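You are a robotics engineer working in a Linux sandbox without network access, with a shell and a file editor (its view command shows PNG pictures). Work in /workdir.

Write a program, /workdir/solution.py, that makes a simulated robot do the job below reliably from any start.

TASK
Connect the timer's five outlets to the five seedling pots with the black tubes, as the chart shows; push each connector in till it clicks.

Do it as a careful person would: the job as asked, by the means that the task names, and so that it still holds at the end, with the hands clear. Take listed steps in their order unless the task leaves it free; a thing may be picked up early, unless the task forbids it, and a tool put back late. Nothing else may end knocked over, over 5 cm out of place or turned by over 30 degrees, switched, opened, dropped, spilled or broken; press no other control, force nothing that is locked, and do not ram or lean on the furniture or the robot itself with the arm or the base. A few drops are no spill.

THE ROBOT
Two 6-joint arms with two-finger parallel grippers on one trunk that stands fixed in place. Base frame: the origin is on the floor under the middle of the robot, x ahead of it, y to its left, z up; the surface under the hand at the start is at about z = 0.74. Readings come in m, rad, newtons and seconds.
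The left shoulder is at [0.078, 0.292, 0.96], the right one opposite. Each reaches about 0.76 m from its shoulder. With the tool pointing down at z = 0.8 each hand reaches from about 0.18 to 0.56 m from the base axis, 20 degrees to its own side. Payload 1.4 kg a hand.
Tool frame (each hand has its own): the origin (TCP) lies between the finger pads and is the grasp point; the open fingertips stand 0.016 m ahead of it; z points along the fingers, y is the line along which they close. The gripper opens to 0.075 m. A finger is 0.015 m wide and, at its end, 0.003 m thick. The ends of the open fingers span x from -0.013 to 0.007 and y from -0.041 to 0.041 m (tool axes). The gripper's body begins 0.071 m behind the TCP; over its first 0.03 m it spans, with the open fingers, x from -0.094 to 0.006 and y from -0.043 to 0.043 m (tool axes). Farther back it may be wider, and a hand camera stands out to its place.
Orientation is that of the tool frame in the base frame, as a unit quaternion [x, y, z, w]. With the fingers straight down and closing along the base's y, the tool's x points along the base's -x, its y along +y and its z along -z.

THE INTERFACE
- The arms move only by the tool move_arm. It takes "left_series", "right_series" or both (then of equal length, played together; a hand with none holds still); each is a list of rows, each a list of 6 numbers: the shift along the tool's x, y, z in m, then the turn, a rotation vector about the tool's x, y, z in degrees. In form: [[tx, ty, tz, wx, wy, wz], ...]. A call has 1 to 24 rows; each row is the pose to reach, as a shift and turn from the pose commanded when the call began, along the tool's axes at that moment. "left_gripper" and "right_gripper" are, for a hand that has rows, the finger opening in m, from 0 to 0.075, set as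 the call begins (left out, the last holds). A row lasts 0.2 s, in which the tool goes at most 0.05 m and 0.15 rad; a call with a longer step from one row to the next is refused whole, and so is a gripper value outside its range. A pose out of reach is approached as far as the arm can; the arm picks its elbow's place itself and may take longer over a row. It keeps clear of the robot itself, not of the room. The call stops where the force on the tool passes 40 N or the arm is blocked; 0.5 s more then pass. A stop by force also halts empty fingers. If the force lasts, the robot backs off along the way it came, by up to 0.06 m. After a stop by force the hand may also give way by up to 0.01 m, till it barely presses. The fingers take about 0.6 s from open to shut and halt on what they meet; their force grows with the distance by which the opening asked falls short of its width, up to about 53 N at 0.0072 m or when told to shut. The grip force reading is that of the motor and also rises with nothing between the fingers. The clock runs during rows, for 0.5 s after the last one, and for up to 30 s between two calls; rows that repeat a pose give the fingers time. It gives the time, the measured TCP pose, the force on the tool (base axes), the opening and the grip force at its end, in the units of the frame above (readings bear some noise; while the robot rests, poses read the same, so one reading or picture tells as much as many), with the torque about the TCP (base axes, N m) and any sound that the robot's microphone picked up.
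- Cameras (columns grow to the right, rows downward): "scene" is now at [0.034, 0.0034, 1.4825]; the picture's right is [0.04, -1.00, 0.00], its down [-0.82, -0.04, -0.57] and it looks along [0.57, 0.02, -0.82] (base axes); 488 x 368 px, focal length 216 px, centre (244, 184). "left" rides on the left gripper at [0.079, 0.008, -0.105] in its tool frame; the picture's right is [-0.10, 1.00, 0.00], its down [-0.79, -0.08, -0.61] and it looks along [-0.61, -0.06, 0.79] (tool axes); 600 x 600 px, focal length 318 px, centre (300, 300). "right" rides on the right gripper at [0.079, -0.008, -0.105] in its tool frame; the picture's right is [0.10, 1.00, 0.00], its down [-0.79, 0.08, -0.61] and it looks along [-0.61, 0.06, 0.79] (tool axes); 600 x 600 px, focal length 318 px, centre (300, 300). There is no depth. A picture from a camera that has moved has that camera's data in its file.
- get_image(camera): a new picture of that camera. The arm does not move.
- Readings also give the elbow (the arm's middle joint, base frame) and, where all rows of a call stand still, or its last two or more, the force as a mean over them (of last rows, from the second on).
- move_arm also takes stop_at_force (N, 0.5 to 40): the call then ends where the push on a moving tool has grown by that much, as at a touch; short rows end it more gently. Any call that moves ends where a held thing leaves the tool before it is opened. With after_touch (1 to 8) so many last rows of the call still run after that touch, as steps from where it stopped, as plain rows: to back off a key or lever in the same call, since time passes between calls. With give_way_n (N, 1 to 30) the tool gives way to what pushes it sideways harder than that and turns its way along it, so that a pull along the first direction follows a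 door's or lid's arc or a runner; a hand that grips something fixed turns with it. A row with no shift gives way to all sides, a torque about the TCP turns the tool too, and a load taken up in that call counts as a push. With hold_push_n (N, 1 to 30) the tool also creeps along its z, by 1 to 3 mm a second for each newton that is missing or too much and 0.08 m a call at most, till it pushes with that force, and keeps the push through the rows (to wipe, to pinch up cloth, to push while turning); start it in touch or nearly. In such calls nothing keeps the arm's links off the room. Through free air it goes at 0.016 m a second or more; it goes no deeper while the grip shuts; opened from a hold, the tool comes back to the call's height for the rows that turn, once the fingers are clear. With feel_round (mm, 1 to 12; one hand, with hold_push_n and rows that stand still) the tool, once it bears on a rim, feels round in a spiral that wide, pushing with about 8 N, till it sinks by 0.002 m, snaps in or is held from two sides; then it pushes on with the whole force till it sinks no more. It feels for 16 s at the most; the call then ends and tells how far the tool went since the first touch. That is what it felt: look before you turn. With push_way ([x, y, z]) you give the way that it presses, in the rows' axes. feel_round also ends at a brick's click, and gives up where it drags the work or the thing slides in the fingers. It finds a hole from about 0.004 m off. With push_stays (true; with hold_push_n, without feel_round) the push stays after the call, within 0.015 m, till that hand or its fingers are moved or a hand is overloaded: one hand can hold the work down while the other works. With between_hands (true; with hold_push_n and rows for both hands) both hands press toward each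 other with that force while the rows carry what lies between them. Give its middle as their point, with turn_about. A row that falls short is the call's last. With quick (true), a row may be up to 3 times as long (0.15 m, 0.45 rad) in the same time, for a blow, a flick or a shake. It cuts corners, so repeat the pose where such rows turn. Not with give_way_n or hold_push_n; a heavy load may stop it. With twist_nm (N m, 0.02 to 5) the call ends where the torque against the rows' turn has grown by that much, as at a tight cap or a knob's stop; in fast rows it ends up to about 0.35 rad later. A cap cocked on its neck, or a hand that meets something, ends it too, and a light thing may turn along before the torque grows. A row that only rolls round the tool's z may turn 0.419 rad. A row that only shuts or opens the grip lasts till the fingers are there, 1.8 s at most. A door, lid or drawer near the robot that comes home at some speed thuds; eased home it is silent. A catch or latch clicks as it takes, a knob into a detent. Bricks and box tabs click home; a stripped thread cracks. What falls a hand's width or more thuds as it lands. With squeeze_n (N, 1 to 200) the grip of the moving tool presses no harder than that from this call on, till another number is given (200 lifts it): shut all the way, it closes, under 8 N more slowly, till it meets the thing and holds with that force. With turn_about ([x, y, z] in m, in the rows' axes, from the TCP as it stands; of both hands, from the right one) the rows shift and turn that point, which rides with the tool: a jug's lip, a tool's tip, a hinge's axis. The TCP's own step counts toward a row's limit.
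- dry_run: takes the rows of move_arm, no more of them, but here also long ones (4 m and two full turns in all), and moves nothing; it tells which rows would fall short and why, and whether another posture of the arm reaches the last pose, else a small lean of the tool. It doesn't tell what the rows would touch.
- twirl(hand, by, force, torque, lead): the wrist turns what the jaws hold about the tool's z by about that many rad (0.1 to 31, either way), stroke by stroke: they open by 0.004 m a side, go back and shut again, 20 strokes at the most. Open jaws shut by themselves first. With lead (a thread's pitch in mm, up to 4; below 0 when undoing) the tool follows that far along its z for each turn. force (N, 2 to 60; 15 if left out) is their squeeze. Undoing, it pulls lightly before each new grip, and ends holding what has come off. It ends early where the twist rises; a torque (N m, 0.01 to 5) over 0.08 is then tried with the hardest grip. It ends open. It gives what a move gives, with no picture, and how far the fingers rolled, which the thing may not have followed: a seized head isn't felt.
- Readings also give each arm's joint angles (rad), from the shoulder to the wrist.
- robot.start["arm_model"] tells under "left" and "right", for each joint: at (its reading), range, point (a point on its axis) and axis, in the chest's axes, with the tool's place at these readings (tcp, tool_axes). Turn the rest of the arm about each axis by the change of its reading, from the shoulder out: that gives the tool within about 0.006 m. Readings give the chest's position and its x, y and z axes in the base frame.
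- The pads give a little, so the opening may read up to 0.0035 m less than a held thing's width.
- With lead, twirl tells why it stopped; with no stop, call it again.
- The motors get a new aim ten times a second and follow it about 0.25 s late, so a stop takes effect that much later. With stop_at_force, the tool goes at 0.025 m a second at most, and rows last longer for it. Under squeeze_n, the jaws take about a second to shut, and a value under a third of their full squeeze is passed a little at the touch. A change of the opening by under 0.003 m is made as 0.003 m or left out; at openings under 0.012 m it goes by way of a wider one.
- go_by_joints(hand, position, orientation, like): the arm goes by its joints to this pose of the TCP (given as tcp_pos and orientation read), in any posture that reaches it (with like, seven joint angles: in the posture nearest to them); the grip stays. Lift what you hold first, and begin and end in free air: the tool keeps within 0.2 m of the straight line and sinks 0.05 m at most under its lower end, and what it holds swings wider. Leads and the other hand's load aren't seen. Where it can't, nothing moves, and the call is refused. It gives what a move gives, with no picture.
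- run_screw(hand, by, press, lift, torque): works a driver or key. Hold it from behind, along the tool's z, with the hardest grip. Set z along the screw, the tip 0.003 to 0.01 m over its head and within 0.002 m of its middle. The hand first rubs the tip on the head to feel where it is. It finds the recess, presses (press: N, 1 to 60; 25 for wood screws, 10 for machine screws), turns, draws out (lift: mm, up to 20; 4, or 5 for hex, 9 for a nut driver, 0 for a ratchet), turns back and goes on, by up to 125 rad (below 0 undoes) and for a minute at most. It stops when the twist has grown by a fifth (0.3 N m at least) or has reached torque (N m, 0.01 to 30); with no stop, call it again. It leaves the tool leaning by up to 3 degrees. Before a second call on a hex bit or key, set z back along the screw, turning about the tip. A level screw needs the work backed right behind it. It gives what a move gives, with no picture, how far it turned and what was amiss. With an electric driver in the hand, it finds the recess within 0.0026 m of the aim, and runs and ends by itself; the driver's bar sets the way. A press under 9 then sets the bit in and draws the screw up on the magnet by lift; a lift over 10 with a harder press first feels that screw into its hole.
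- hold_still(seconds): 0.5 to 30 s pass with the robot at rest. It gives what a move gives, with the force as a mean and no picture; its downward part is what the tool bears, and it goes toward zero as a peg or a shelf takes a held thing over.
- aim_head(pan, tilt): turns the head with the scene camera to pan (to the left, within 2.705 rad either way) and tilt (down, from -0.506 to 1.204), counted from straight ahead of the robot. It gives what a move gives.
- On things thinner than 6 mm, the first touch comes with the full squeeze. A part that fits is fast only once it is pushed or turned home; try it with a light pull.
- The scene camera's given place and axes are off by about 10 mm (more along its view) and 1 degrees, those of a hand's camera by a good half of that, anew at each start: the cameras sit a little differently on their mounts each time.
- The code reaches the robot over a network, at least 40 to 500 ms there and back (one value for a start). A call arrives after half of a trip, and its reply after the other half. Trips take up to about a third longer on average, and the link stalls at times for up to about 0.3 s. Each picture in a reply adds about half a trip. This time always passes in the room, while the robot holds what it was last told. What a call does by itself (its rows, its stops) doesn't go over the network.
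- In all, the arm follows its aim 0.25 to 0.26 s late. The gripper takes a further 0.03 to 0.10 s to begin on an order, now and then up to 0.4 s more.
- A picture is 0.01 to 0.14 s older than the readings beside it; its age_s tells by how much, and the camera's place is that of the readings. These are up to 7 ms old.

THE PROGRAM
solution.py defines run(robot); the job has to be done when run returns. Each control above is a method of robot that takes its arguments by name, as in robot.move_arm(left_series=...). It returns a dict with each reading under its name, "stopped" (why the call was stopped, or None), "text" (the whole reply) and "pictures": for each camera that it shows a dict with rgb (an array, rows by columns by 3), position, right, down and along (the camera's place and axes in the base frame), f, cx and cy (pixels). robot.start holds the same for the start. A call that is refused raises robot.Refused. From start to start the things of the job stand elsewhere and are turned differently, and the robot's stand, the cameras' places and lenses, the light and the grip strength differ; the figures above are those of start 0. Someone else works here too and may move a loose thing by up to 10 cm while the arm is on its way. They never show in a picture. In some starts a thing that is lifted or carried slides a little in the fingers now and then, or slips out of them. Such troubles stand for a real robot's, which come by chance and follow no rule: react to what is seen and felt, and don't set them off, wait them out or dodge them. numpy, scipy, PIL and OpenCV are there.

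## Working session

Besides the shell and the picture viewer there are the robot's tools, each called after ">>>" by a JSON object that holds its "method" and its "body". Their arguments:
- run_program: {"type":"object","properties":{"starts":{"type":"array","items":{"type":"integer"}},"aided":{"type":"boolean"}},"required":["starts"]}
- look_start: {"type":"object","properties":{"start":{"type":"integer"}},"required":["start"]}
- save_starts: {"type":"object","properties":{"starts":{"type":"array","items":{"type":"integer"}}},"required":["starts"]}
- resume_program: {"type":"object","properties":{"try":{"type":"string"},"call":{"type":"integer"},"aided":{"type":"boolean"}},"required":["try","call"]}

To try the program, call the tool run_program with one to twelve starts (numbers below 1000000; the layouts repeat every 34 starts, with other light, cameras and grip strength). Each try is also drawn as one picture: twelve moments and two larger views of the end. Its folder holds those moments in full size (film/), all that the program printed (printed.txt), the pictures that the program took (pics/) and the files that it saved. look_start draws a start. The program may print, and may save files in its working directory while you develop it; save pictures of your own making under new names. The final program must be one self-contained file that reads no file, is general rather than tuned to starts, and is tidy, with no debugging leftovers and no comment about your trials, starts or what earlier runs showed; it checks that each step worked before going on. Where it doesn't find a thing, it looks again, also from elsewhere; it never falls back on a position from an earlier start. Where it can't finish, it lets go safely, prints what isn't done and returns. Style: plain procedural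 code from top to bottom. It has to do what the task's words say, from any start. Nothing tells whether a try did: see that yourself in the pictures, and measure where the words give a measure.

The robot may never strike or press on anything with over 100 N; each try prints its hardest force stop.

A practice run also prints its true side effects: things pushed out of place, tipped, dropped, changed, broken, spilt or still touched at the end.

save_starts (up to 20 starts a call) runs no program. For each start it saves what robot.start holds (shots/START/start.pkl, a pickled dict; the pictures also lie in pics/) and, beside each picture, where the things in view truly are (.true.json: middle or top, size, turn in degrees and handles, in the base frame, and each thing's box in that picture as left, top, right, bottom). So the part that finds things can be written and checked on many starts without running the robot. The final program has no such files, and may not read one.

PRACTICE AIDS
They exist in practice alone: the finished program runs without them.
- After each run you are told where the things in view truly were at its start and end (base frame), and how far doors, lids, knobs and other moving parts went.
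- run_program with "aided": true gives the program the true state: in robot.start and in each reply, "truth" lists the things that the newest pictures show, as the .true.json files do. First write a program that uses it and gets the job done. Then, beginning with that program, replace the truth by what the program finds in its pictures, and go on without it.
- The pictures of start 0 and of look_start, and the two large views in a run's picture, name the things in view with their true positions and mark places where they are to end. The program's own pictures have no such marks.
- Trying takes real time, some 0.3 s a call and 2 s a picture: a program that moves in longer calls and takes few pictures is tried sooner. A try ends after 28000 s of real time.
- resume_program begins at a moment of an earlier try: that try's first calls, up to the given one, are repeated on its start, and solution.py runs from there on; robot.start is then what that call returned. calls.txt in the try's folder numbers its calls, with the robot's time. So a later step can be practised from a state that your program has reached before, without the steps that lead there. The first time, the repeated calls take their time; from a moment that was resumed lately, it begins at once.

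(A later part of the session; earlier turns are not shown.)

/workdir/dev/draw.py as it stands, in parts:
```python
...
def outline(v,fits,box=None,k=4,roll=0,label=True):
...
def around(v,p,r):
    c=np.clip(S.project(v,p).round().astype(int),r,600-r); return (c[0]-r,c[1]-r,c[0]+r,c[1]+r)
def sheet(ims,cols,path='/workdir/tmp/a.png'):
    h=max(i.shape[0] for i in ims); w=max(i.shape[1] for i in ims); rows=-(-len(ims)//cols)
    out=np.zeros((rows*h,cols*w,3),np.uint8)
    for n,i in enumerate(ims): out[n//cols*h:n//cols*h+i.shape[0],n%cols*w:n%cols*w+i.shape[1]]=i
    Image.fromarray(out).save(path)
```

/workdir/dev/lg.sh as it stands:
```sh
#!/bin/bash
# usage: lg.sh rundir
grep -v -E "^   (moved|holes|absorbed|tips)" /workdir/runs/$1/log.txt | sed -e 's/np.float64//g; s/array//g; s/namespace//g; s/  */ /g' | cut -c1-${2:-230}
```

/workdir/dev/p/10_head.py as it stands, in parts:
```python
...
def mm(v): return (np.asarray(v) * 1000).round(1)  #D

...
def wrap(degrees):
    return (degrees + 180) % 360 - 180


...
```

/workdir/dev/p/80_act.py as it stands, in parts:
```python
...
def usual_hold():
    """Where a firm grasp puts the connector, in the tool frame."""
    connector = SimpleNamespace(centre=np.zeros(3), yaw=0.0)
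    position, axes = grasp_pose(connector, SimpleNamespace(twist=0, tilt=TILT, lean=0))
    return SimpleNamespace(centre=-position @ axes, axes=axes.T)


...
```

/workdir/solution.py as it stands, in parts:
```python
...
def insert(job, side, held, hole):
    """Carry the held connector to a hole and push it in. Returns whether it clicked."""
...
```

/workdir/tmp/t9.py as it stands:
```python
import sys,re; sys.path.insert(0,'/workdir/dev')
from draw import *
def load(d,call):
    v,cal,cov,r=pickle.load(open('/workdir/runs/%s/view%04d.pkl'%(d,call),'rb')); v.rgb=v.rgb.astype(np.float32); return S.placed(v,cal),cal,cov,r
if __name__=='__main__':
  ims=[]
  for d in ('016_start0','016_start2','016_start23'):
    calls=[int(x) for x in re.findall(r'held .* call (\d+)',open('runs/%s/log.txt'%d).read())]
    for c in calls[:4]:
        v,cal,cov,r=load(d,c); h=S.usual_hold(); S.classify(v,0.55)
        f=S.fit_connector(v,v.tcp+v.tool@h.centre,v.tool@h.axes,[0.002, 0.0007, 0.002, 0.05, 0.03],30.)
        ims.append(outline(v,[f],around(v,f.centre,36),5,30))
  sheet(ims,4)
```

```bash
cd /workdir && for r in 009 010 011 012; do echo "=== $r"; wc -l runs/${r}_start0/log.txt; tail -28 runs/${r}_start0/log.txt | sed 's/  */ /g' | cut -c1-260; done
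```

```text
=== 009
177 runs/009_start0/log.txt
right 135.7 true [ 0.477 -0.0774 0.8117] F [-6.9, -2.5, 0.8] open 0.0115 53.0 None {}
T F 3 [ 2.3037 -0.5788 -2.8642] [-6.9, -2.5, 0.8] None
right 136.9 true [ 0.4782 -0.0784 0.8125] F [-9.5, -0.4, 2.4] open 0.0115 52.9 None {}
T F 6 [ 3.1656 -0.902 -2.2348] [-9.5, -0.4, 2.4] None
right 138.1 true [ 0.4786 -0.0785 0.8122] F [-12.3, -2.1, 0.3] open 0.0112 53.1 None {}
T F 9 [ 4.0346 -1.7729 -1.8017] [-12.3, -2.1, 0.3] None
T truth [0.482, -0.075, 0.804] -91.0 90
right 140.3 true [ 0.4634 -0.0786 0.8004] F [2.4, 0.6, -0.4] open 0.0112 52.5 None {}
T back [-11.7286 -1.72 -15.3861]
right 141.3 true [ 0.4637 -0.0795 0.8121] F [-0.4, -0.5, -2.3] open 0.0112 53.0 None {}
right 142.3 true [ 0.4722 -0.0752 0.8244] F [-0.3, -0.9, -1.4] open 0.0112 53.2 None {}
right 143.3 true [ 0.4722 -0.0752 0.8244] F [0.6, 0.3, -1.2] open 0.0112 53.0 None {}
right 144.2 true [ 0.4738 -0.0748 0.8249] F [2.0, 1.5, 0.9] open 0.0112 52.7 None {}
right 145.2 true [ 0.4699 -0.0784 0.8193] F [1.5, 2.2, -0.9] open 0.0112 52.6 None {}
right 146.2 true [ 0.4704 -0.0792 0.8187] F [-1.3, -0.9, -1.8] open 0.0112 52.9 None {}
right 147.2 true [ 0.4728 -0.0766 0.8223] F [-1.9, -1.5, -1.9] open 0.0112 52.8 None {}
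T 0 6 steps 6 [-1.945 -0.224 7.0805]
right 148.2 true [ 0.4768 -0.0771 0.8259] F [-1.5, -0.2, -1.0] open 0.0112 53.1 None {}
T F 1 [ 1.9716 -0.5868 10.8655] [-1.5, -0.2, -1.0] None
right 149.2 true [ 0.4779 -0.0787 0.8263] F [-3.9, -0.6, 0.2] open 0.0112 53.6 None {}
T F 3 [ 2.7525 -1.2969 10.9638] [-3.9, -0.6, 0.2] None
right 150.4 true [ 0.4781 -0.0791 0.8267] F [-9.1, -1.1, -0.7] open 0.0112 53.1 None {}
T F 6 [ 3.5846 -1.7133 11.9367] [-9.1, -1.1, -0.7] None
right 151.6 true [ 0.4794 -0.0792 0.8277] F [-8.6, 0.8, -1.3] open 0.0112 53.2 None {}
T F 9 [ 4.3288 -2.1749 12.7081] [-8.6, 0.8, -1.3] None
T truth [0.482, -0.075, 0.819] -90.0 89
right 153.8 true [ 0.463 -0.0773 0.8222] F [2.4, 1.6, -1.1] open 0.0112 53.1 None {}
T back [-11.6044 -0.2912 7.265 ]
=== 010
78 runs/010_start0/log.txt
Q back [-50. -50. 50. -50. -50. -50.] [ 4. 29. -21. 19. 21. 20.] [ 1.2 -0.8 -6.3]
Q ramp2 [0. 0. 0. 0. 0. 0.] [-3. -3. -2. -1. 1. 1.] [ 2.4 -0.6 2.7]
Q back [ 50. 50. -50. 50. 50. 50.] [-2. 2. -3. -2. 1. 5.] [ 1.3 -0.3 -0.2]
Q ramp2 [0. 0. 0. 0. 0. 0.] [ -1. 35. -23. 13. 13. 13.] [ 2.6 -1.1 -7.8]
Q back [-50. -50. 50. -50. -50. -50.] [ 2. 29. -17. 12. 24. 21.] [ 1.6 -1.8 -7.4]
Q ramp5 [0. 0. 0. 0. 0. 0.] [-3. 5. -9. 0. -3. 3.] [2.8 0.6 0.7]
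Q back [ 50. 50. -50. 50. 50. 50.] [-4. -1. -1. -1. -2. 3.] [ 1.5 -0.8 1. ]
Q ramp5 [0. 0. 0. 0. 0. 0.] [ 6. 35. -20. 14. 23. 20.] [ 0.6 -0.7 -8.6]
Q back [-50. -50. 50. -50. -50. -50.] [ 5. 29. -28. 24. 23. 25.] [ 1.6 0.1 -5. ]
Q ramp10 [0. 0. 0. 0. 0. 0.] [-4. 5. -7. 0. -1. 1.] [2.4 0.1 0.1]
Q back [ 50. 50. -50. 50. 50. 50.] [-2. 1. -4. 1. 1. 3.] [ 1.7 -0.1 1.2]
Q ramp10 [0. 0. 0. 0. 0. 0.] [ 4. 32. -18. 14. 22. 24.] [ 0.7 -0.5 -7.7]
Q back [-50. -50. 50. -50. -50. -50.] [ 2. 22. -14. 10. 19. 14.] [ 1.5 -2.1 -5.1]
Q dith1 [0. 0. 0. 0. 0. 0.] [ 1. 16. -9. 2. 9. 10.] [ 1.5 -0.6 -3.4]
Q back [ 50. 50. -50. 50. 50. 50.] [-6. 2. -3. -6. -6. -0.] [2.9 0.1 0.4]
Q dith1 [0. 0. 0. 0. 0. 0.] [-4. 23. -9. 4. 6. 8.] [ 1.2 -2.6 -7.1]
Q back [-50. -50. 50. -50. -50. -50.] [ 5. 29. -21. 16. 21. 18.] [ 1.3 0.2 -6.5]
Q dith2 [0. 0. 0. 0. 0. 0.] [ 3. 18. -9. 2. 11. 15.] [ 0.7 0.7 -4.1]
Q back [ 50. 50. -50. 50. 50. 50.] [-4. 1. -3. -8. -2. 3.] [2.5 0.5 1.2]
Q dith2 [0. 0. 0. 0. 0. 0.] [ -1. 21. -18. 13. 9. 10.] [ 1.7 -0.4 -4.1]
Q back [-50. -50. 50. -50. -50. -50.] [ 5. 33. -22. 16. 21. 20.] [ 1.4 0.5 -6.8]
Q dith1 [0. 0. 0. 0. 0. 0.] [ -1. 14. -13. 6. 9. 12.] [ 2.6 -0.4 -1.5]
Q back [ 50. 50. -50. 50. 50. 50.] [ -6. 1. 4. -11. -4. 3.] [ 1.4 -0.7 -0.8]
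Q dith1 [0. 0. 0. 0. 0. 0.] [ 1. 23. -6. 4. 8. 13.] [-0.6 -1.1 -7.2]
Q back [-50. -50. 50. -50. -50. -50.] [ 2. 27. -15. 9. 14. 18.] [ 1.1 -0.1 -7. ]
Q dith2 [0. 0. 0. 0. 0. 0.] [-1. 18. -9. 6. 13. 8.] [ 1.3 -1.5 -4.3]
Q back [ 50. 50. -50. 50. 50. 50.] [-7. -5. 4. -4. -2. 5.] [ 2. -2.2 1.4]
Q dith2 [0. 0. 0. 0. 0. 0.] [ -1. 16. -14. 13. 8. 12.] [ 1. -0.9 -2.8]
=== 011
28 runs/011_start0/log.txt
right 32.6 true [ 0.4728 -0.0769 0.8203] F [-2.8, -1.8, -0.2] open 0.012 53.1 None {}
right 33.6 true [ 0.4726 -0.0761 0.8212] F [0.0, -1.4, 0.1] open 0.012 53.1 None {}
right 34.6 true [ 0.4726 -0.0761 0.8212] F [0.9, 0.8, 0.4] open 0.012 53.0 None {}
right 35.6 true [ 0.4697 -0.0779 0.8181] F [1.6, 0.2, -0.1] open 0.012 53.2 None {}
right 36.8 true [ 0.4776 -0.0791 0.8205] F [-5.4, -0.7, -0.8] open 0.012 52.4 None {}
T 4 [ 2.5 -1.9 5.7] [-5.4, -0.7, -0.8] tilt err [-0.2 -0.6 -1. ] lag [-12. -2. -9. -72. 17. -14.] 0.024 []
right 38.4 true [ 0.4799 -0.0803 0.821 ] F [-16.1, -2.6, 1.3] open 0.012 52.6 None {}
T 12 [ 4.9 -3.7 6.4] [-16.1, -2.6, 1.3] tilt err [-0.5 -0.7 -1. ] lag [ -36. -9. -42. -226. 72. -14.] 0.081 []
right 39.6 true [ 0.4807 -0.0806 0.8211] F [-20.0, -2.5, 3.3] open 0.012 53.4 None {}
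T 16 [ 6.2 -4.3 7. ] [-20.0, -2.5, 3.3] tilt err [-0.9 -0.6 -0.9] lag [ -49. -15. -56. -306. 98. -11.] 0.11 []
right 40.6 true [ 0.4811 -0.0815 0.821 ] F [-18.0, 1.3, 3.4] open 0.012 52.8 None {}
T 17 [ 6.6 -4.4 7.1] [-18.0, 1.3, 3.4] tilt err [-1. -0.4 -0.8] lag [ -51. -17. -58. -329. 106. -8.] 0.117 []
right 42.1 true [ 0.4653 -0.0843 0.8156] F [-0.7, 0.4, 0.8] open 0.012 52.8 stopped in row 1 (right hand): the arm was blocked; the commanded pose is now the measured one {'stops so far': 1}
T 18 [-10.1 -7.4 -1.3] [-0.7, 0.4, 0.8] tilt err [-1.5 3.8 0.1] lag [-1. 1. -0. 1. -1. 0.] 0.0 ['stops so far: 1', 'stopped in row 1 (right hand): the arm was blocked; the commanded pose is now the measured one']
right 43.1 true [ 0.4674 -0.0774 0.8132] F [2.6, 1.3, -0.8] open 0.012 53.4 None {'stops so far': 1}
right 44.1 true [ 0.4675 -0.0773 0.8148] F [1.4, 0.1, -1.8] open 0.012 53.0 None {'stops so far': 1}
right 45.1 true [ 0.4701 -0.0769 0.8194] F [0.0, -0.7, -1.5] open 0.012 53.1 None {'stops so far': 1}
right 46.1 true [ 0.4698 -0.077 0.8185] F [-0.8, -0.2, -1.4] open 0.012 52.5 None {'stops so far': 1}
right 47.0 true [ 0.4713 -0.076 0.82 ] F [-0.1, -0.7, -1.1] open 0.012 52.9 None {'stops so far': 1}
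right 48.2 true [ 0.4774 -0.077 0.826 ] F [-5.1, -0.4, -0.9] open 0.012 53.0 None {'stops so far': 1}
T 4 [ 2.9 -0.3 12.7] [-5.1, -0.4, -0.9] tilt err [-0.4 -3.4 -0.9] lag [-20. -2. -34. -4. -13. -4.] 0.019 ['stops so far: 1']
right 50.0 true [ 0.5591 -0.0748 0.8881] F [-0.1, -0.9, -0.9] open 0.012 53.5 None {'stops so far': 1}
T 15 [84.8 -0.1 84.9] [-0.1, -0.9, -0.9] tilt err [ 6.4 -21.4 -6.5] lag [ -1. 3. -26. 54. -0. 2.] 0.002 ['stops so far: 1']
T hold20 [160.6 -7.7 141.8] [-3.2, -1.6, 0.0] tilt err [ 8.8 -30.6 -10. ] lag [ 43. -117. 234. -33. 15. 30.] 0.058 ['stops so far: 1']
T hold24 [224.5 -14.9 176.9] [-7.3, -3.3, -1.4] tilt err [ 10.7 -36.6 -12.3] lag [ 81. -305. 588. -179. 51. 45.] 0.104 ['stops so far: 1']
T truth [0.408, -0.191, 0.746] -177.0 90
right 58.3 true [ 0.5883 -0.0924 0.8728] F [9.7, -1.8, 1.6] open 0.012 52.9 None {'stops so far': 1}
T back [114.5 -18.5 64.6] [9.7, -1.8, 1.6] tilt err [ 2. -13.8 -5.5] lag [ 165. -241. 491. 25. -32. 113.] 0.166 ['stops so far: 1']
=== 012
35 runs/012_start0/log.txt
right 39.1 true [ 0.4795 -0.0749 0.8168] F [-12.6, 1.2, 3.2] open 0.012 52.8 None {}
T (12, -2) [4.9 1.4 1.9] [-12.6, 1.2, 3.2] tilt err [-1. -0.2 -0.9] lag [ -35. 4. -39. -213. 67. -8.] 0.072 []
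right 40.3 true [ 0.481 -0.0767 0.8162] F [-18.3, -0.8, 4.7] open 0.012 53.1 None {}
T (17, -4) [6. 0.6 1.9] [-18.3, -0.8, 4.7] tilt err [-1.4 0.2 -1.1] lag [ -48. 4. -44. -303. 97. -10.] 0.097 []
right 41.3 true [ 0.4816 -0.0765 0.8168] F [-22.1, -0.7, 5.8] open 0.012 52.7 None {}
T (19, -5) [6.4 0.3 1.7] [-22.1, -0.7, 5.8] tilt err [-1.5 0.1 -0.9] lag [ -55. 9. -49. -331. 109. -7.] 0.106 []
right 42.4 true [ 0.482 -0.0767 0.8154] F [-21.2, 0.4, 6.6] open 0.012 53.3 None {}
T (21, -6) [ 6.9 -0.3 0.6] [-21.2, 0.4, 6.6] tilt err [-1.6 0.4 -1.1] lag [ -61. 7. -48. -366. 121. -10.] 0.115 []
right 43.4 true [ 0.4818 -0.0771 0.8125] F [-24.4, 0.7, 7.9] open 0.012 53.7 None {}
T (23, -7) [ 7.3 -0.6 -2.1] [-24.4, 0.7, 7.9] tilt err [-1.8 0.6 -1. ] lag [ -68. 5. -55. -390. 132. -9.] 0.126 []
right 44.4 true [ 0.4828 -0.0777 0.8131] F [-26.9, -0.8, 7.5] open 0.012 53.0 None {}
T (25, -8) [ 7.8 -1. -1.8] [-26.9, -0.8, 7.5] tilt err [-1.8 0.5 -1. ] lag [ -73. 10. -61. -418. 145. -8.] 0.134 []
right 47.0 true [ 0.4596 -0.0727 0.8042] F [0.6, 0.7, -1.4] open 0.012 53.2 None {}
right 48.0 true [ 0.4633 -0.0719 0.8118] F [-0.2, -0.7, -1.2] open 0.012 52.9 None {}
right 49.0 true [ 0.4702 -0.0697 0.8195] F [-3.1, -0.4, -0.8] open 0.012 52.7 None {}
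right 49.9 true [ 0.4721 -0.0724 0.8196] F [0.1, -0.2, -0.4] open 0.012 53.3 None {}
right 50.9 true [ 0.4731 -0.0706 0.82 ] F [-1.0, 0.3, 0.2] open 0.012 53.0 None {}
right 51.9 true [ 0.4709 -0.0721 0.8155] F [0.2, 1.2, 0.3] open 0.012 53.4 None {}
right 53.1 true [ 0.4773 -0.0745 0.816 ] F [-8.7, -2.8, 1.0] open 0.012 53.2 None {}
T 4 [2.8 1.7 1.3] [-8.7, -2.8, 1.0] tilt err [-0.7 -0.2 -1. ] lag [-13. -2. -11. -80. 14. -14.] 0.026 []
right 54.9 true [ 0.4809 -0.077 0.8177] F [-19.5, -1.4, 1.1] open 0.012 52.9 None {}
T 15 [ 6. -0.2 3.1] [-19.5, -1.4, 1.1] tilt err [-1. -0.3 -1. ] lag [ -44. -9. -60. -287. 94. -10.] 0.105 []
T hold19 [ 7.4 -1.1 3.3] [-24.3, -3.2, 2.7] tilt err [-1.4 1.2 -0.8] lag [ -51. -26. -40. -411. 136. -7.] 0.133 []
T hold23 [ 8.9 -2. 3.3] [-30.1, -2.5, 4.8] tilt err [-1.9 2.3 -0.6] lag [ -60. -44. -27. -522. 171. -2.] 0.161 []
T hold27 [-13.1 -8. -5. ] [-1.7, -1.0, 0.7] tilt err [-3.5 8.2 0.4] lag [ -73. -50. -34. -706. 235. 0.] 0.209 ['stops so far: 1', 'stopped in row 5 (right hand): the arm was blocked; the commanded pose is now the measured one']
T truth [0.482, -0.077, 0.81] -88.0 87
right 65.2 true [ 0.2427 -0.1322 0.8516] F [1.9, 1.5, -0.6] open 0.0118 52.6 None {'stops so far': 1}
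T back [-244.1 -53.2 20.1] [1.9, 1.5, -0.6] tilt err [-13. 38.5 12.2] lag [ -55. 126. -4. -753. 270. 117.] 0.179 ['stops so far: 1']
```

```bash
cd /workdir && sed -n '446,453p' runs/017_start0/calls.txt | cut -c1-600; cat runs/017_start0/printed.txt | head; ls runs/017_start0 | head -5; grep -n "hold_push" -A3 -B12 runs/012_start0/solution.py | tail -60
```

```text
446 695.1 s move_arm
447 696.5 s move_arm
448 697.9 s move_arm
449 699.3 s move_arm
450 700.7 s move_arm
451 702.0 s move_arm
452 703.9 s move_arm
453 705.1 s move_arm
All five lines are connected.
calls.txt
film
film.png
log.txt
pics
35-        return [[float(x) for x in np.r_[d * k / n, np.degrees(w) * k / n]] for k in range(1, n + 1)]
36-    def aim(s, p, R): return s.fk(s.ik(np.array(p), R) - s.dq)[:2]
37-    def fix(s, p, R):
38-        e, B = s.true(); return s.p + (np.array(p) - e), R @ B.T @ s.R
39-def go(*items, step=0.04, **kw):
40-    n = max(len(A.rows(p, R, step)) for A, p, R, g in items); a = {}
41-    for A, p, R, g in items:
42-        a[A.side + '_series'] = A.rows(p, R, step, n=n)
43-        if g is not None: a[A.side + '_gripper'] = g
44-    r = items[0][0].robot.move_arm(**a, **kw)
45-    for A, p, R, g in items:
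46-        A.r = r; A.p, A.R = np.array(p), R
47:        if r['stopped'] or 'hold_push_n' in kw: A.sync()
48-        log(A.side, r['time_s'], 'true', A.true()[0], 'F', r[A.side + '_wrist_force'], 'open', r[A.side + '_opening'], r[A.side + '_finger_force'], r['stopped'], {k: v for k, v in r.items() if not k.startswith(('left', 'right', 'chest', 'head', 'text', 'truth', 'pict', 'time', 'stopped'))})
49-    return r
50-def to(*items, fixes=0, **kw):
--
88-    place(); Jm = R.fk(R.q())[2]; p0, B0 = R.p, R.R
89-    ok = True
90-    for F, Fz in ((4, 0), (12, -2), (17, -4), (19, -5), (21, -6), (23, -7), (25, -8)):
91-        r = go((R,) + ff(F, Fz) + (None,), step=0.02)
92-        if not rep((F, Fz), r): break
93-    go((R, p0 - [0.012, 0, 0], B0, None), step=0.02); place(); p0, B0 = R.p, R.R
94-    for F in (4, 15):
95-        r = go((R,) + ff(F) + (None,), step=0.02); ok = rep(F, r)
96-        if not ok: break
97-    for F in (19, 23, 27):
98-        if not ok: break
99-        p, B = ff(F); rows = R.rows(p, B, n=8)
100:        r = robot.move_arm(right_series=rows, hold_push_n=F, push_way=[float(x) for x in R.R.T @ [1, 0, 0]]); R.r = r; R.p, R.R = p, B; ok = rep('hold%d' % F, r)
101-    g = robot.get_image(camera='right'); c = conn(g, S); log('T   truth', c['centre'], c['yaw'], c['tilt'])
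102-    r = go((R, p0 - [0.06, 0, 0], B0, None), step=0.02); rep('back', r)
```

```bash
cd /workdir && for s in 0 2 23; do dev/lg.sh 017_start$s 130 | grep -E "^ push (12|15|18|21|25)|blocked|INSERT" | awk '/INSERT/{print;next} /blocked/{b=1;printf "   BLOCK row %s\n",$8;next} {print $2,$0}' | cut -c1-90 | grep -B3 -A1 -E "BLOCK" ; done | head -120
```

```text
12  push 12 [ 2.4 -2.1 -3. ] depth -1.6 [-13.9, 0.4, 2.1] 0.0109
12  push 12 [8.1 2.2 2.1] depth 4.1 [-14.9, 1.4, 3.5] 0.0109
15  push 15 [9.5 2.6 2.3] depth 4.6 [-18.5, -0.6, 5.9] 0.0109
   BLOCK row in
18  push 18 [9.2 1.5 1. ] depth 3.2 [1.4, -1.3, -3.9] snap 0.0109
--
12  push 12 [ 3.6 1.9 -1. ] depth -0.4 [-16.9, 0.7, 4.6] 0.0126
12  push 12 [7. 4.3 2.4] depth 3.0 [-15.1, 1.3, 2.7] 0.0126
15  push 15 [8.2 5. 2.9] depth 3.2 [-18.1, 0.9, 3.2] 0.0126
   BLOCK row 3
18  push 18 [-2. 3.6 0.1] depth -7.9 [-0.5, 0.1, 0.4] 0.0126
--
15  push 15 [9.1 3.5 3. ] depth 4.2 [-19.2, 1.2, 1.2] 0.0126
18  push 18 [10. 3.7 3.3] depth 4.0 [-23.5, 1.5, 4.5] 0.0126
21  push 21 [10.5 4.1 3.6] depth 3.6 [-27.4, 3.2, 3.6] 0.0123
   BLOCK row 3
25  push 25 [1.9 1.4 0.6] depth -6.3 [-1.2, -1.6, 3.7] 0.0126
--
12  push 12 [7.6 2.2 1.8] depth 3.6 [-13.5, 0.4, 1.6] 0.0126
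15  push 15 [9.2 2.7 2.5] depth 4.2 [-17.3, -0.2, 4.5] 0.0126
18  push 18 [10.2 2.9 2.7] depth 4.3 [-19.2, 0.5, 3.8] 0.0126
   BLOCK row 3
21  push 21 [4.4 0.5 0.4] depth -2.5 [0.1, -0.3, -2.7] 0.0126
12  push 12 [7.7 2.7 1.5] depth 3.8 [-12.8, 0.2, 0.4] 0.0126
15  push 15 [8.5 3.5 1.8] depth 3.6 [-17.9, 0.9, 2.9] 0.0126
   BLOCK row 3
18  push 18 [-1.2 2. -0.7] depth -7.2 [0.3, -0.5, -0.8] 0.0126
12  push 12 [ 3.9 4.8 -0.7] depth -0.0 [-17.5, 1.5, 3.8] 0.0126
12  push 12 [9.3 2.3 1.1] depth 5.3 [-16.4, 0.9, 3.8] 0.0126
   BLOCK row 3
15  push 15 [ 0.8 1.2 -0.8] depth -4.1 [0.4, 0.0, 0.8] 0.0126
12  push 12 [5.5 3.6 2.5] depth 1.6 [-15.7, 0.4, 4.4] 0.0126
12  push 12 [10.4 1.7 1.1] depth 6.4 [-16.7, 1.2, 2.7] 0.0126
15  push 15 [11.6 2.3 1.7] depth 6.6 [-18.8, 1.4, 1.4] 0.0126
   BLOCK row 3
18  push 18 [ 3.2 0.1 -0.7] depth -2.7 [-1.4, -1.9, 1.9] 0.0126
12  push 12 [ 6.4 2.1 -3.6] depth 2.5 [-16.7, 0.6, 2.6] 0.0126
12  push 12 [6.8 2.3 2.9] depth 2.9 [-15.5, 0.2, 1.8] 0.0126
15  push 15 [7.5 2.6 3. ] depth 2.6 [-19.0, 0.1, 3.6] 0.0126
   BLOCK row 3
18  push 18 [ 2. 1.4 -1.4] depth -3.9 [-0.6, -0.6, -0.2] 0.0126
--
INSERT left 0
12  push 12 [10.6 1.5 -0.8] depth 6.7 [-10.9, -0.3, 2.0] 0.012
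15  push 15 [11.7 2.1 -0.2] depth 6.8 [-15.9, 0.1, 0.1] 0.012
   BLOCK row 3
18  push 18 [ 9.9 -0.1 -2.7] depth 4.0 [0.9, -1.0, -1.7] 0.012
--
15  push 15 [11.3 2.4 -0.2] depth 6.4 [-13.8, -0.2, 1.5] 0.0118
18  push 18 [12.2 2.8 0.3] depth 6.3 [-17.7, -0.3, 1.5] 0.0118
21  push 21 [15.5 3.5 0.8] depth 8.6 [-22.7, 0.2, 3.1] 0.0118
   BLOCK row 3
25  push 25 [10.1 0.4 -2.4] depth 1.9 [-0.5, -1.4, -3.1] 0.0118
--
12  push 12 [ 4.3 4.9 -0.2] depth 0.4 [-15.8, 0.0, 3.7] 0.0118
12  push 12 [8.8 2.4 0.2] depth 4.8 [-15.1, 1.4, -0.3] 0.0118
15  push 15 [10.3 2.8 0.5] depth 5.4 [-17.4, 1.0, 2.3] 0.0118
   BLOCK row 3
18  push 18 [ 7.4 0.6 -1.5] depth 1.4 [0.9, -1.4, -1.2] 0.0118
12  push 12 [10.4 -1.6 -5.5] depth 6.5 [-14.0, 0.5, -0.2] 0.0109
15  push 15 [11.2 -1.9 -5.2] depth 6.3 [-14.0, 0.1, 0.3] 0.0107
18  push 18 [11.9 -2. -5.2] depth 6.0 [-20.6, -0.9, -0.6] 0.0109
   BLOCK row 3
21  push 21 [ -4.1 -3.1 -11.1] depth -11.1 [-0.7, 0.8, 0.3] 0.0109
```

```bash
cd /workdir && grep -l "hold_push_n=" runs/*/solution.py; grep -n "hold_push_n=" runs/00[4-9]*/solution.py | cut -c1-260; grep -h -i -E "push|felt" runs/00[4-9]*/log.txt runs/00[4-9]*/printed.txt 2>/dev/null | cut -c1-300 | head -20; python3 - <<'E'
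import pickle,sys
sys.path.insert(0,'/workdir/dev')
import glob
f=sorted(glob.glob('/workdir/runs/017_start0/view*.pkl'))
v,cal,cov,r=pickle.load(open(f[20],'rb'))
print(f[20],cal[:4])
for t in v.truth: print(t)
print(r)
E
```

```text
runs/007_start0/solution.py
runs/011_start0/solution.py
runs/012_start0/solution.py
runs/007_start0/solution.py:92:    r = go((R, R.p, R.R, None), hold_push_n=20, feel_round=4, push_way=[float(x) for x in way]); log(extra(r))
/workdir/runs/017_start0/view0059.pkl [0.49975854 0.09525683 0.77556098 0.01160272]
{'name': 'drip tube', 'centre': [0.294, 0.009, 0.743], 'corners': [[0.295, -0.225, 0.746], [0.295, -0.225, 0.746], [0.294, 0.243, 0.746], [0.294, 0.243, 0.746]], 'top_z': 0.746}
{'name': 'tube connector', 'centre': [0.294, 0.263, 0.746], 'size': [0.014, 0.012, 0.042], 'yaw': 0.0, 'tilt': 90, 'foot_top_z': [0.74, 0.752]}
{'name': 'tube connector', 'centre': [0.295, -0.245, 0.746], 'size': [0.014, 0.012, 0.042], 'yaw': -180.0, 'tilt': 90, 'foot_top_z': [0.74, 0.752]}
{'name': 'drip tube', 'centre': [0.335, 0.051, 0.743], 'corners': [[0.332, -0.183, 0.746], [0.332, -0.183, 0.746], [0.34, 0.285, 0.746], [0.34, 0.285, 0.746]], 'top_z': 0.746}
{'name': 'tube connector', 'centre': [0.34, 0.305, 0.746], 'size': [0.014, 0.012, 0.042], 'yaw': -1.0, 'tilt': 90, 'foot_top_z': [0.74, 0.752]}
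{'name': 'tube connector', 'centre': [0.332, -0.203, 0.746], 'size': [0.014, 0.012, 0.042], 'yaw': 179.0, 'tilt': 90, 'foot_top_z': [0.74, 0.752]}
{'name': 'drip tube', 'centre': [0.375, 0.159, 0.745], 'corners': [[0.376, -0.074, 0.746], [0.385, 0.393, 0.746], [0.385, 0.393, 0.746], [0.376, -0.074, 0.746]], 'top_z': 0.749}
{'name': 'tube connector', 'centre': [0.384, 0.413, 0.746], 'size': [0.014, 0.012, 0.042], 'yaw': 2.0, 'tilt': 90, 'foot_top_z': [0.74, 0.752]}
{'name': 'tube connector', 'centre': [0.379, -0.093, 0.746], 'size': [0.014, 0.012, 0.042], 'yaw': -173.0, 'tilt': 90, 'foot_top_z': [0.74, 0.752]}
{'name': 'drip tube', 'centre': [0.373, 0.067, 0.761], 'corners': [[0.472, 0.053, 0.777], [0.361, 0.241, 0.747], [0.361, 0.241, 0.747], [0.334, -0.034, 0.764]], 'top_z': 0.783}
{'name': 'tube connector', 'centre': [0.357, 0.261, 0.747], 'size': [0.014, 0.012, 0.042], 'yaw': 9.0, 'tilt': 90, 'foot_top_z': [0.739, 0.755]}
{'name': 'tube connector', 'centre': [0.492, 0.054, 0.776], 'size': [0.014, 0.012, 0.042], 'yaw': -89.0, 'tilt': 88, 'foot_top_z': [0.77, 0.783]}
{'name': 'drip tube', 'centre': [0.462, 0.083, 0.743], 'corners': [[0.478, -0.151, 0.746], [0.478, -0.151, 0.746], [0.446, 0.316, 0.746], [0.446, 0.316, 0.746]], 'top_z': 0.746}
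{'name': 'tube connector', 'centre': [0.445, 0.336, 0.746], 'size': [0.014, 0.012, 0.042], 'yaw': 4.0, 'tilt': 90, 'foot_top_z': [0.74, 0.752]}
{'name': 'tube connector', 'centre': [0.48, -0.171, 0.746], 'size': [0.014, 0.012, 0.042], 'yaw': -176.0, 'tilt': 90, 'foot_top_z': [0.74, 0.752]}
{'name': 'brown sampler box lid flap', 'centre': [0.445, 0.613, 0.741], 'handles': [[0.445, 0.6, 0.741]], 'moves': 'turns', 'axis': [-1.0, 0.0, 0.0], 'pivot': [0.445, 0.633, 0.741], 'now': 0.0, 'shut_open': [90.0, 0.0]}
{'stopped': None, 'time_s': 94.1, 'left_tcp_pos': [0.2781, 0.3328, 1.0214], 'left_orientation': [-0.012, 0.992, 0.01, 0.129], 'left_wrist_force': [1.7, 0.9, 0.9], 'left_moment': [-0.05, 0.07, 0.04], 'left_opening': 0.075, 'left_finger_force': 0.0, 'left_joint angles': [-0.134, -0.253, 0.0, 1.869, 1.267, 1.56, -0.11], 'left_elbow': [0.0139, 0.2938, 1.216], 'right_tcp_pos': [0.2776, -0.1473, 1.0253], 'right_orientation': [-0.005, 0.993, 0.005, 0.115], 'right_wrist_force': [0.4, 1.1, 0.2], 'right_moment': [-0.03, -0.04, -0.03], 'right_opening': 0.0745, 'right_finger_force': 0.0, 'right_joint angles': [0.597, -0.051, 0.0, 1.677, 1.318, 1.689, 0.576], 'right_elbow': [0.065, -0.2961, 1.224], "left joints allow a turn about the tool's z of": [2.094, -2.269], "right joints allow a turn about the tool's z of": [1.396, -2.793], 'chest position': [-0.0001, -0.0001, 0.96], 'chest axes': [[1.0, 0.0, 0.0], [0.0, 1.0, 0.0], [0.0, 0.0, 1.0]], 'head pan, tilt': [0.0, 0.949]}
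```

```bash
cd /workdir && sed -n 80,110p runs/007_start0/solution.py | cut -c1-220; tail -12 runs/007_start0/log.txt | sed 's/  */ /g' | cut -c1-700; ls runs/007_start0
```

```text
    pad = np.array([-0.001, 0, 0.0125])
    for h in (0.04, 0.015, 0.0):
        p = pr + [0, 0, h] - Rr @ pad
        to((R, p, Rr, None)); settle(R, p, Rr); snap('app', 'right')
    go((R, R.p, R.R, 0.0)); g = snap('shut', 'right'); log(conn(g, pr))
    p = pr + [0, 0, 0.05] - Rr @ pad; to((R, p, Rr, None)); g = snap('up', 'right'); log(conn(g, p))
    R0 = tool_rot(0, 33); S = np.array([0.504, -0.0764, 0.8071])
    to((R, [0.35, -0.15, 0.82], tool_rot(-30, 33), None))
    p = S - [0.06, 0, 0] - R0 @ pad; to((R, p, R0, None)); settle(R, p, R0); g = snap('front', 'right'); c = conn(g, p); log(c); snap('front', 'scene')
    off = np.array(c['centre']) - R.true()[0]; log('off', R0.T @ off)
    p = S - [0.023 + 0.006, 0, 0] - off; to((R, p, R0, None)); settle(R, p, R0); g = snap('near', 'right'); log(conn(g, p))
    way = R0.T @ [1, 0, 0]
    r = go((R, R.p, R.R, None), hold_push_n=20, feel_round=4, push_way=[float(x) for x in way]); log(extra(r))
    g = snap('pushed', 'right'); log(conn(g, p))
    go((R, R.p, R.R, 0.025)); g = snap('open', 'right'); log(conn(g, p))
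    e, B = R.true(); to((R, e + [-0.02, 0, 0.05], B, None)); g = snap('away', 'right'); log(conn(g, p))
    to((R, [0.25, -0.5, 1.0], tool_rot(0, 0), None)); snap('end', 'scene')
right 28.9 true [ 0.4655 -0.0764 0.812 ] F [1.0, 0.2, 1.2] open 0.012 52.7 None {}
right 29.9 true [ 0.4662 -0.0801 0.8123] F [-2.5, -2.4, -1.1] open 0.012 53.3 None {}
settled 3 [-2.5907 -2.5917 -2.3357]
{'name': 'tube connector', 'centre': [0.473, -0.078, 0.806], 'size': [0.014, 0.012, 0.042], 'yaw': -90.0, 'tilt': 90, 'foot_top_z': [0.798, 0.813]}
right 49.1 true [ 0.4849 -0.0798 0.8198] F [-12.8, -2.0, 3.1] open 0.012 53.4 None {'the right tool went since the first touch': [0.0048, -0.0002, 0.0038]}
['the right tool went since the first touch: [0.0048, -0.0002, 0.0038]']
{'name': 'tube connector', 'centre': [0.486, -0.076, 0.812], 'size': [0.014, 0.012, 0.042], 'yaw': -84.0, 'tilt': 78, 'foot_top_z': [0.8, 0.824]}
right 50.7 true [ 0.535 -0.0749 0.8355] F [-4.5, -2.6, -1.2] open 0.0249 0.1 None {}
{'name': 'tube connector', 'centre': [0.485, -0.075, 0.806], 'size': [0.014, 0.012, 0.042], 'yaw': -93.0, 'tilt': 97, 'foot_top_z': [0.795, 0.816]}
right 52.3 true [ 0.5548 -0.0762 0.894 ] F [3.0, 1.3, -0.3] open 0.0249 0.0 None {}
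{'name': 'tube connector', 'centre': [0.379, -0.095, 0.746], 'size': [0.014, 0.012, 0.042], 'yaw': -177.0, 'tilt': 90, 'foot_top_z': [0.74, 0.752]}
right 56.2 true [ 0.2545 -0.4847 0.9354] F [-1.0, 2.0, -1.8] open 0.0249 0.0 None {}
calls.txt
film
film.png
log.txt
out.pkl
pics
printed.txt
solution.py
```

```bash
cd /workdir && python3 - <<'E'
import pickle,sys,glob
sys.path.insert(0,'/workdir/dev')
for d in ('017_start0','017_start2','017_start23'):
    seen={}
    for f in sorted(glob.glob('/workdir/runs/%s/view*.pkl'%d))[:25]:
        v,cal,cov,r=pickle.load(open(f,'rb'))
        for t in v.truth or []:
            if 'tube' not in t['name']: seen.setdefault(t['name'],t)
    if d=='017_start0':
        for t in seen.values(): print(str(t)[:260])
    else: print([t for t in seen.values() if 'timer' in t['name']])
    print(cal[:4])
    fs=sorted(glob.glob('/workdir/runs/%s/view*.pkl'%d)); 
    pl=set()
    for f in fs[-6:]:
        v,cal,cov,r=pickle.load(open(f,'rb'))
        for t in v.truth or []:
            if t['name']=='tube connector' and t['centre'][2]>0.77: pl.add((tuple(t['centre']),t['yaw'],t['tilt']))
    print(pl)
E
```

```text
{'name': 'chart', 'centre': [0.728, 0.158, 0.873], 'size': [0.42, 0.163, 0.265], 'yaw': -96.0, 'tilt': 0, 'foot_top_z': [0.74, 1.005]}
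{'name': 'brown sampler box lid flap', 'centre': [0.445, 0.613, 0.741], 'handles': [[0.445, 0.6, 0.741]], 'moves': 'turns', 'axis': [-1.0, 0.0, 0.0], 'pivot': [0.445, 0.633, 0.741], 'now': 0.0, 'shut_open': [90.0, 0.0]}
{'name': 'brown sampler box right lid wing', 'centre': [0.349, 0.711, 0.741], 'handles': [[0.335, 0.7, 0.741]], 'moves': 'turns', 'axis': [0.0, 1.0, 0.0], 'pivot': [0.368, 0.714, 0.741], 'now': 0.0, 'shut_open': [90.0, 0.0]}
{'name': 'brown sampler box lid', 'centre': [0.445, 0.714, 0.741], 'moves': 'turns', 'axis': [-1.0, 0.0, 0.0], 'pivot': [0.445, 0.796, 0.741], 'now': 0.0, 'shut_open': [90.0, 0.0]}
{'name': 'brown sampler box left lid wing', 'centre': [0.541, 0.711, 0.741], 'handles': [[0.555, 0.7, 0.741]], 'moves': 'turns', 'axis': [0.0, -1.0, 0.0], 'pivot': [0.522, 0.714, 0.741], 'now': 0.0, 'shut_open': [90.0, 0.0]}
{'name': 'brown sampler box right back ear', 'centre': [0.339, 0.821, 0.741], 'handles': [[0.343, 0.8, 0.741]], 'moves': 'turns', 'axis': [-1.0, 0.0, 0.0], 'pivot': [0.338, 0.848, 0.741], 'now': 0.0, 'shut_open': [90.0, 0.0]}
[0.49941824 0.09547958 0.7755843  0.01214018]
{((0.491, 0.162, 0.776), 92.0, 91), ((0.468, 0.168, 0.776), 93.0, 91), ((0.491, 0.255, 0.808), -86.0, 90), ((0.489, 0.161, 0.775), 95.0, 93), ((0.492, -0.074, 0.808), 86.0, 91), ((0.491, 0.255, 0.808), -85.0, 89), ((0.467, 0.163, 0.776), 92.0, 90), ((0.492, -0.074, 0.808), 87.0, 91), ((0.491, 0.255, 0.808), -87.0, 90), ((0.492, 0.054, 0.776), -89.0, 91), ((0.474, 0.161, 0.782), 94.0, 92)}
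[]
[ 0.464613   -0.06385605  0.77514307 -0.00983937]
{((0.441, 0.012, 0.777), -91.0, 87), ((0.442, 0.105, 0.808), -90.0, 90), ((0.441, -0.096, 0.776), -89.0, 89)}
[]
[ 0.50426385 -0.00793477  0.77535387  0.00722395]
{((0.492, -0.046, 0.776), -88.0, 91), ((0.492, 0.154, 0.807), -91.0, 94)}
```

```bash
cd /workdir && cat > tmp/t11.py <<'E'
import sys,re; sys.path.insert(0,'/workdir/dev'); sys.path.insert(0,'/workdir/tmp')
from t9 import *
def cases(ds):
  for d in ds:
    ins=False
    for l in open('/workdir/runs/%s/log.txt'%d):
        if l.startswith('INSERT'): ins=True; k=0; hole=int(l.split()[2])
        if l.startswith('PICK'): ins=False
        m=re.search(r'held .*tilt ([\d.-]+) yaw ([\d.-]+).* call (\d+)',l)
        if m:
            if ins: k+=1
            yield d,int(m[3]),ins and k,ins and hole,float(m[1]),float(m[2])
if __name__=='__main__':
  for d,c,k,hole,pitch,yaw in cases(('017_start0','017_start2','017_start23')):
    if k>1: continue
    v,cal,cov,r=load(d,c); h=S.usual_hold(); ce=v.tcp+v.tool@h.centre
    t=min([t for t in v.truth if t['name']=='tube connector'],key=lambda t:np.linalg.norm(ce-t['centre']))
    tilt=np.degrees(np.arcsin(-v.tool[2,0]*-1)); hy=np.degrees(np.arctan2(v.tool[1,1],v.tool[0,1]))-90
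    print(d[-3:],c,v.arm.side[0],'ins' if k else '   ',v.opening,'fit pitch %.1f true %.1f'%(pitch,abs(tilt)-(t['tilt']-90)),' fit yaw %.1f true %.1f'%(yaw,S.wrap(2*(t['yaw']+90-hy))/2),S.mm(t['centre']-ce))
E
python3 tmp/t11.py
```

```text
rt0 34 r     0.0126 fit pitch 35.6 true 38.2  fit yaw -0.3 true -1.6 [ 2.4 -3.2  0.4]
rt0 43 r ins 0.0126 fit pitch 36.6 true 38.0  fit yaw -1.2 true -1.1 [-0.3 -3.5 -1. ]
rt0 65 l     0.0109 fit pitch 35.6 true 36.4  fit yaw -0.9 true -50.1 [ 7.8  0.5 -3. ]
rt0 71 l ins 0.0109 fit pitch 34.5 true 36.2  fit yaw -2.3 true -87.6 [11.5 -8.2 -3.3]
rt0 152 l     0.0126 fit pitch 16.1 true 36.4  fit yaw -2.1 true -0.2 [ 13.2 -11.9  -2. ]
rt0 164 l     0.0126 fit pitch 34.6 true 36.2  fit yaw -0.6 true -1.9 [  7.4 -10.1  -1.7]
rt0 173 l ins 0.0126 fit pitch 32.9 true 36.7  fit yaw -1.0 true -1.5 [ 4.1 -8.1 -0.5]
rt0 266 l     0.0126 fit pitch 30.7 true 37.0  fit yaw 1.2 true -1.4 [  9.9 -10.5  -2.1]
rt0 284 l ins 0.0126 fit pitch 33.5 true 36.2  fit yaw -0.3 true -0.6 [ 3.  -6.9 -0.8]
rt0 381 l     0.0126 fit pitch 16.7 true 35.5  fit yaw -1.7 true -1.5 [ 11.6 -11.9  -1.8]
rt0 393 l     0.0118 fit pitch 31.9 true 34.7  fit yaw -2.0 true 6.9 [ 1.9 -8.6  0.3]
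rt0 420 l     0.0126 fit pitch 17.4 true 34.6  fit yaw -1.3 true -0.7 [11.9 -8.  -1.4]
rt0 432 l     0.0126 fit pitch 35.6 true 36.5  fit yaw -0.5 true -1.5 [ 9.1 -1.5 -0.2]
rt0 443 l ins 0.0126 fit pitch 32.4 true 36.1  fit yaw -1.6 true -0.6 [10.  -3.7  0.5]
rt0 543 r     0.0123 fit pitch 9.5 true 36.7  fit yaw 2.4 true 1.8 [-6.1  3.3 -0.8]
rt0 555 r     0.0126 fit pitch 33.9 true 36.3  fit yaw 1.0 true -0.3 [ 1.   0.3 -1.3]
rt0 564 r ins 0.0126 fit pitch 31.5 true 35.6  fit yaw 1.3 true 3.5 [-2.3 -1.7 -0.5]
rt0 630 l     0.012 fit pitch 35.6 true 36.7  fit yaw -0.4 true 0.4 [ 9.3 -8.8  3.8]
rt0 638 l ins 0.012 fit pitch 35.8 true 36.9  fit yaw -1.9 true -0.2 [ 4.1 -4.2  4.8]
rt2 34 r     0.0125 fit pitch 35.5 true 36.3  fit yaw 0.5 true 1.7 [-7.2  3.   0.3]
rt2 45 r ins 0.0125 fit pitch 33.1 true 36.4  fit yaw -0.0 true 0.3 [-8.7  4.5 -0.1]
rt2 90 l     0.012 fit pitch 35.6 true 36.6  fit yaw -0.8 true -0.4 [-11.1   2.4   1.1]
rt2 96 l ins 0.012 fit pitch 34.3 true 36.6  fit yaw -1.9 true 0.7 [-10.4  -0.4  -0.6]
rt2 138 l     0.0125 fit pitch 34.9 true 36.0  fit yaw -0.3 true 0.0 [-10.7  -0.2   0. ]
rt2 147 l ins 0.0125 fit pitch 32.9 true 36.0  fit yaw -1.5 true 0.1 [-10.3   0.5  -1.5]
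t23 34 r     0.0124 fit pitch 34.6 true 35.1  fit yaw -0.3 true -0.9 [-3.8 -0.3 -1. ]
t23 43 r ins 0.0124 fit pitch 32.6 true 34.6  fit yaw -0.2 true -0.8 [-3.2  0.5 -1. ]
t23 121 r     0.0124 fit pitch 34.4 true 36.2  fit yaw 0.1 true -0.9 [-1.3  6.2 -1.1]
t23 130 r ins 0.0124 fit pitch 36.8 true 36.4  fit yaw 0.1 true -1.4 [-6.1  0.7 -0.8]
t23 157 l     0.0109 fit pitch 33.1 true 36.3  fit yaw -3.2 true -1.4 [ 1.3 -1.6 -0.7]
t23 170 l ins 0.0109 fit pitch 33.2 true 36.3  fit yaw -3.2 true 0.5 [ 6.2 -7.1 -0.6]
t23 200 r     0.0109 fit pitch 28.2 true 37.3  fit yaw 2.5 true -1.7 [-2.7  3.   1.9]
t23 206 r ins 0.0109 fit pitch 33.4 true 38.2  fit yaw 0.8 true -6.0 [-4.8  0.7  0.7]
t23 260 r     0.0124 fit pitch 36.6 true 37.1  fit yaw -0.1 true -2.2 [-2.   1.2 -0.8]
t23 266 r ins 0.0124 fit pitch 34.4 true 37.4  fit yaw -0.6 true -2.5 [-2.6  0.6 -0.7]
t23 324 l     0.0124 fit pitch 35.8 true 36.2  fit yaw 0.5 true -0.2 [ 2.4 -0.4 -1.3]
t23 333 l ins 0.0124 fit pitch 32.6 true 36.6  fit yaw -1.7 true 0.9 [ 3.8 -4.7 -0.5]
t23 353 r     0.0111 fit pitch 33.7 true 35.0  fit yaw -0.7 true 21.2 [-4.7  8.7  1.5]
t23 359 r ins 0.0111 fit pitch 32.4 true 35.7  fit yaw -0.6 true -21.0 [-9.9  0.3  1.3]
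t23 371 r     0.0109 fit pitch 23.6 true 35.7  fit yaw 0.4 true -6.6 [-4.7  2.9  0.1]
t23 383 r     0.0109 fit pitch 27.9 true 36.5  fit yaw -0.6 true -89.1 [-4.1 -0.5 -0. ]
t23 389 r ins 0.0109 fit pitch 31.1 true 36.1  fit yaw 1.6 true 89.0 [-5.1  0.4  0.3]
t23 417 r     0.0107 fit pitch 15.6 true 36.3  fit yaw 1.3 true -26.9 [-2.5 -1.   0.2]
t23 429 r     0.0109 fit pitch 33.7 true 35.5  fit yaw 0.3 true 50.7 [-0.7 -1.5  0.2]
t23 435 r ins 0.0109 fit pitch 33.4 true 35.7  fit yaw 0.8 true -80.2 [-1.9  0.3  0.4]
t23 483 r     0.0109 fit pitch 42.2 true 48.5  fit yaw -0.3 true -41.6 [-15.3 -12.9   0.7]
t23 487 r ins 0.0107 fit pitch 30.3 true 48.6  fit yaw 2.1 true -26.4 [-19.2  -2.7  -1.2]
t23 511 r     0.0107 fit pitch 40.4 true 40.0  fit yaw -2.6 true 57.1 [-15.2 -12.3  -1.6]
t23 525 r     0.0109 fit pitch 39.5 true 42.7  fit yaw 0.1 true -31.5 [-10.2  -9.3  -2.5]
t23 539 r     0.0109 fit pitch 28.3 true 38.5  fit yaw 0.8 true -79.3 [-13.3  -8.1  -0.1]
t23 553 r     0.0111 fit pitch 33.9 true 41.6  fit yaw -0.1 true -79.7 [ -6.8 -10.5   4.1]
t23 559 r ins 0.0111 fit pitch 34.0 true 41.1  fit yaw -2.1 true 85.7 [-14.2   0.5   6.1]
t23 573 r     0.0113 fit pitch 15.1 true 38.9  fit yaw 0.8 true 4.5 [-8.9 -1.8 -5.2]
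```

```bash
cd /workdir && cat > tmp/t12.py <<'E'
import sys; sys.path.insert(0,'/workdir/tmp')
from t11 import *
ims=[]
for d,c in [('0',34),('0',43),('0',71),('0',152),('0',173),('0',284),('0',638),('2',45),('2',147),('23',206),('23',483),('23',487)]:
    v,cal,cov,r=load('017_start'+d,c); h=S.usual_hold(); f=NS(centre=v.tcp+v.tool@h.centre,axes=v.tool@h.axes)
    ims.append(outline(v,[f],around(v,f.centre,40),4))
sheet(ims,4)
E
python3 tmp/t12.py
```

```text
(no output)
```

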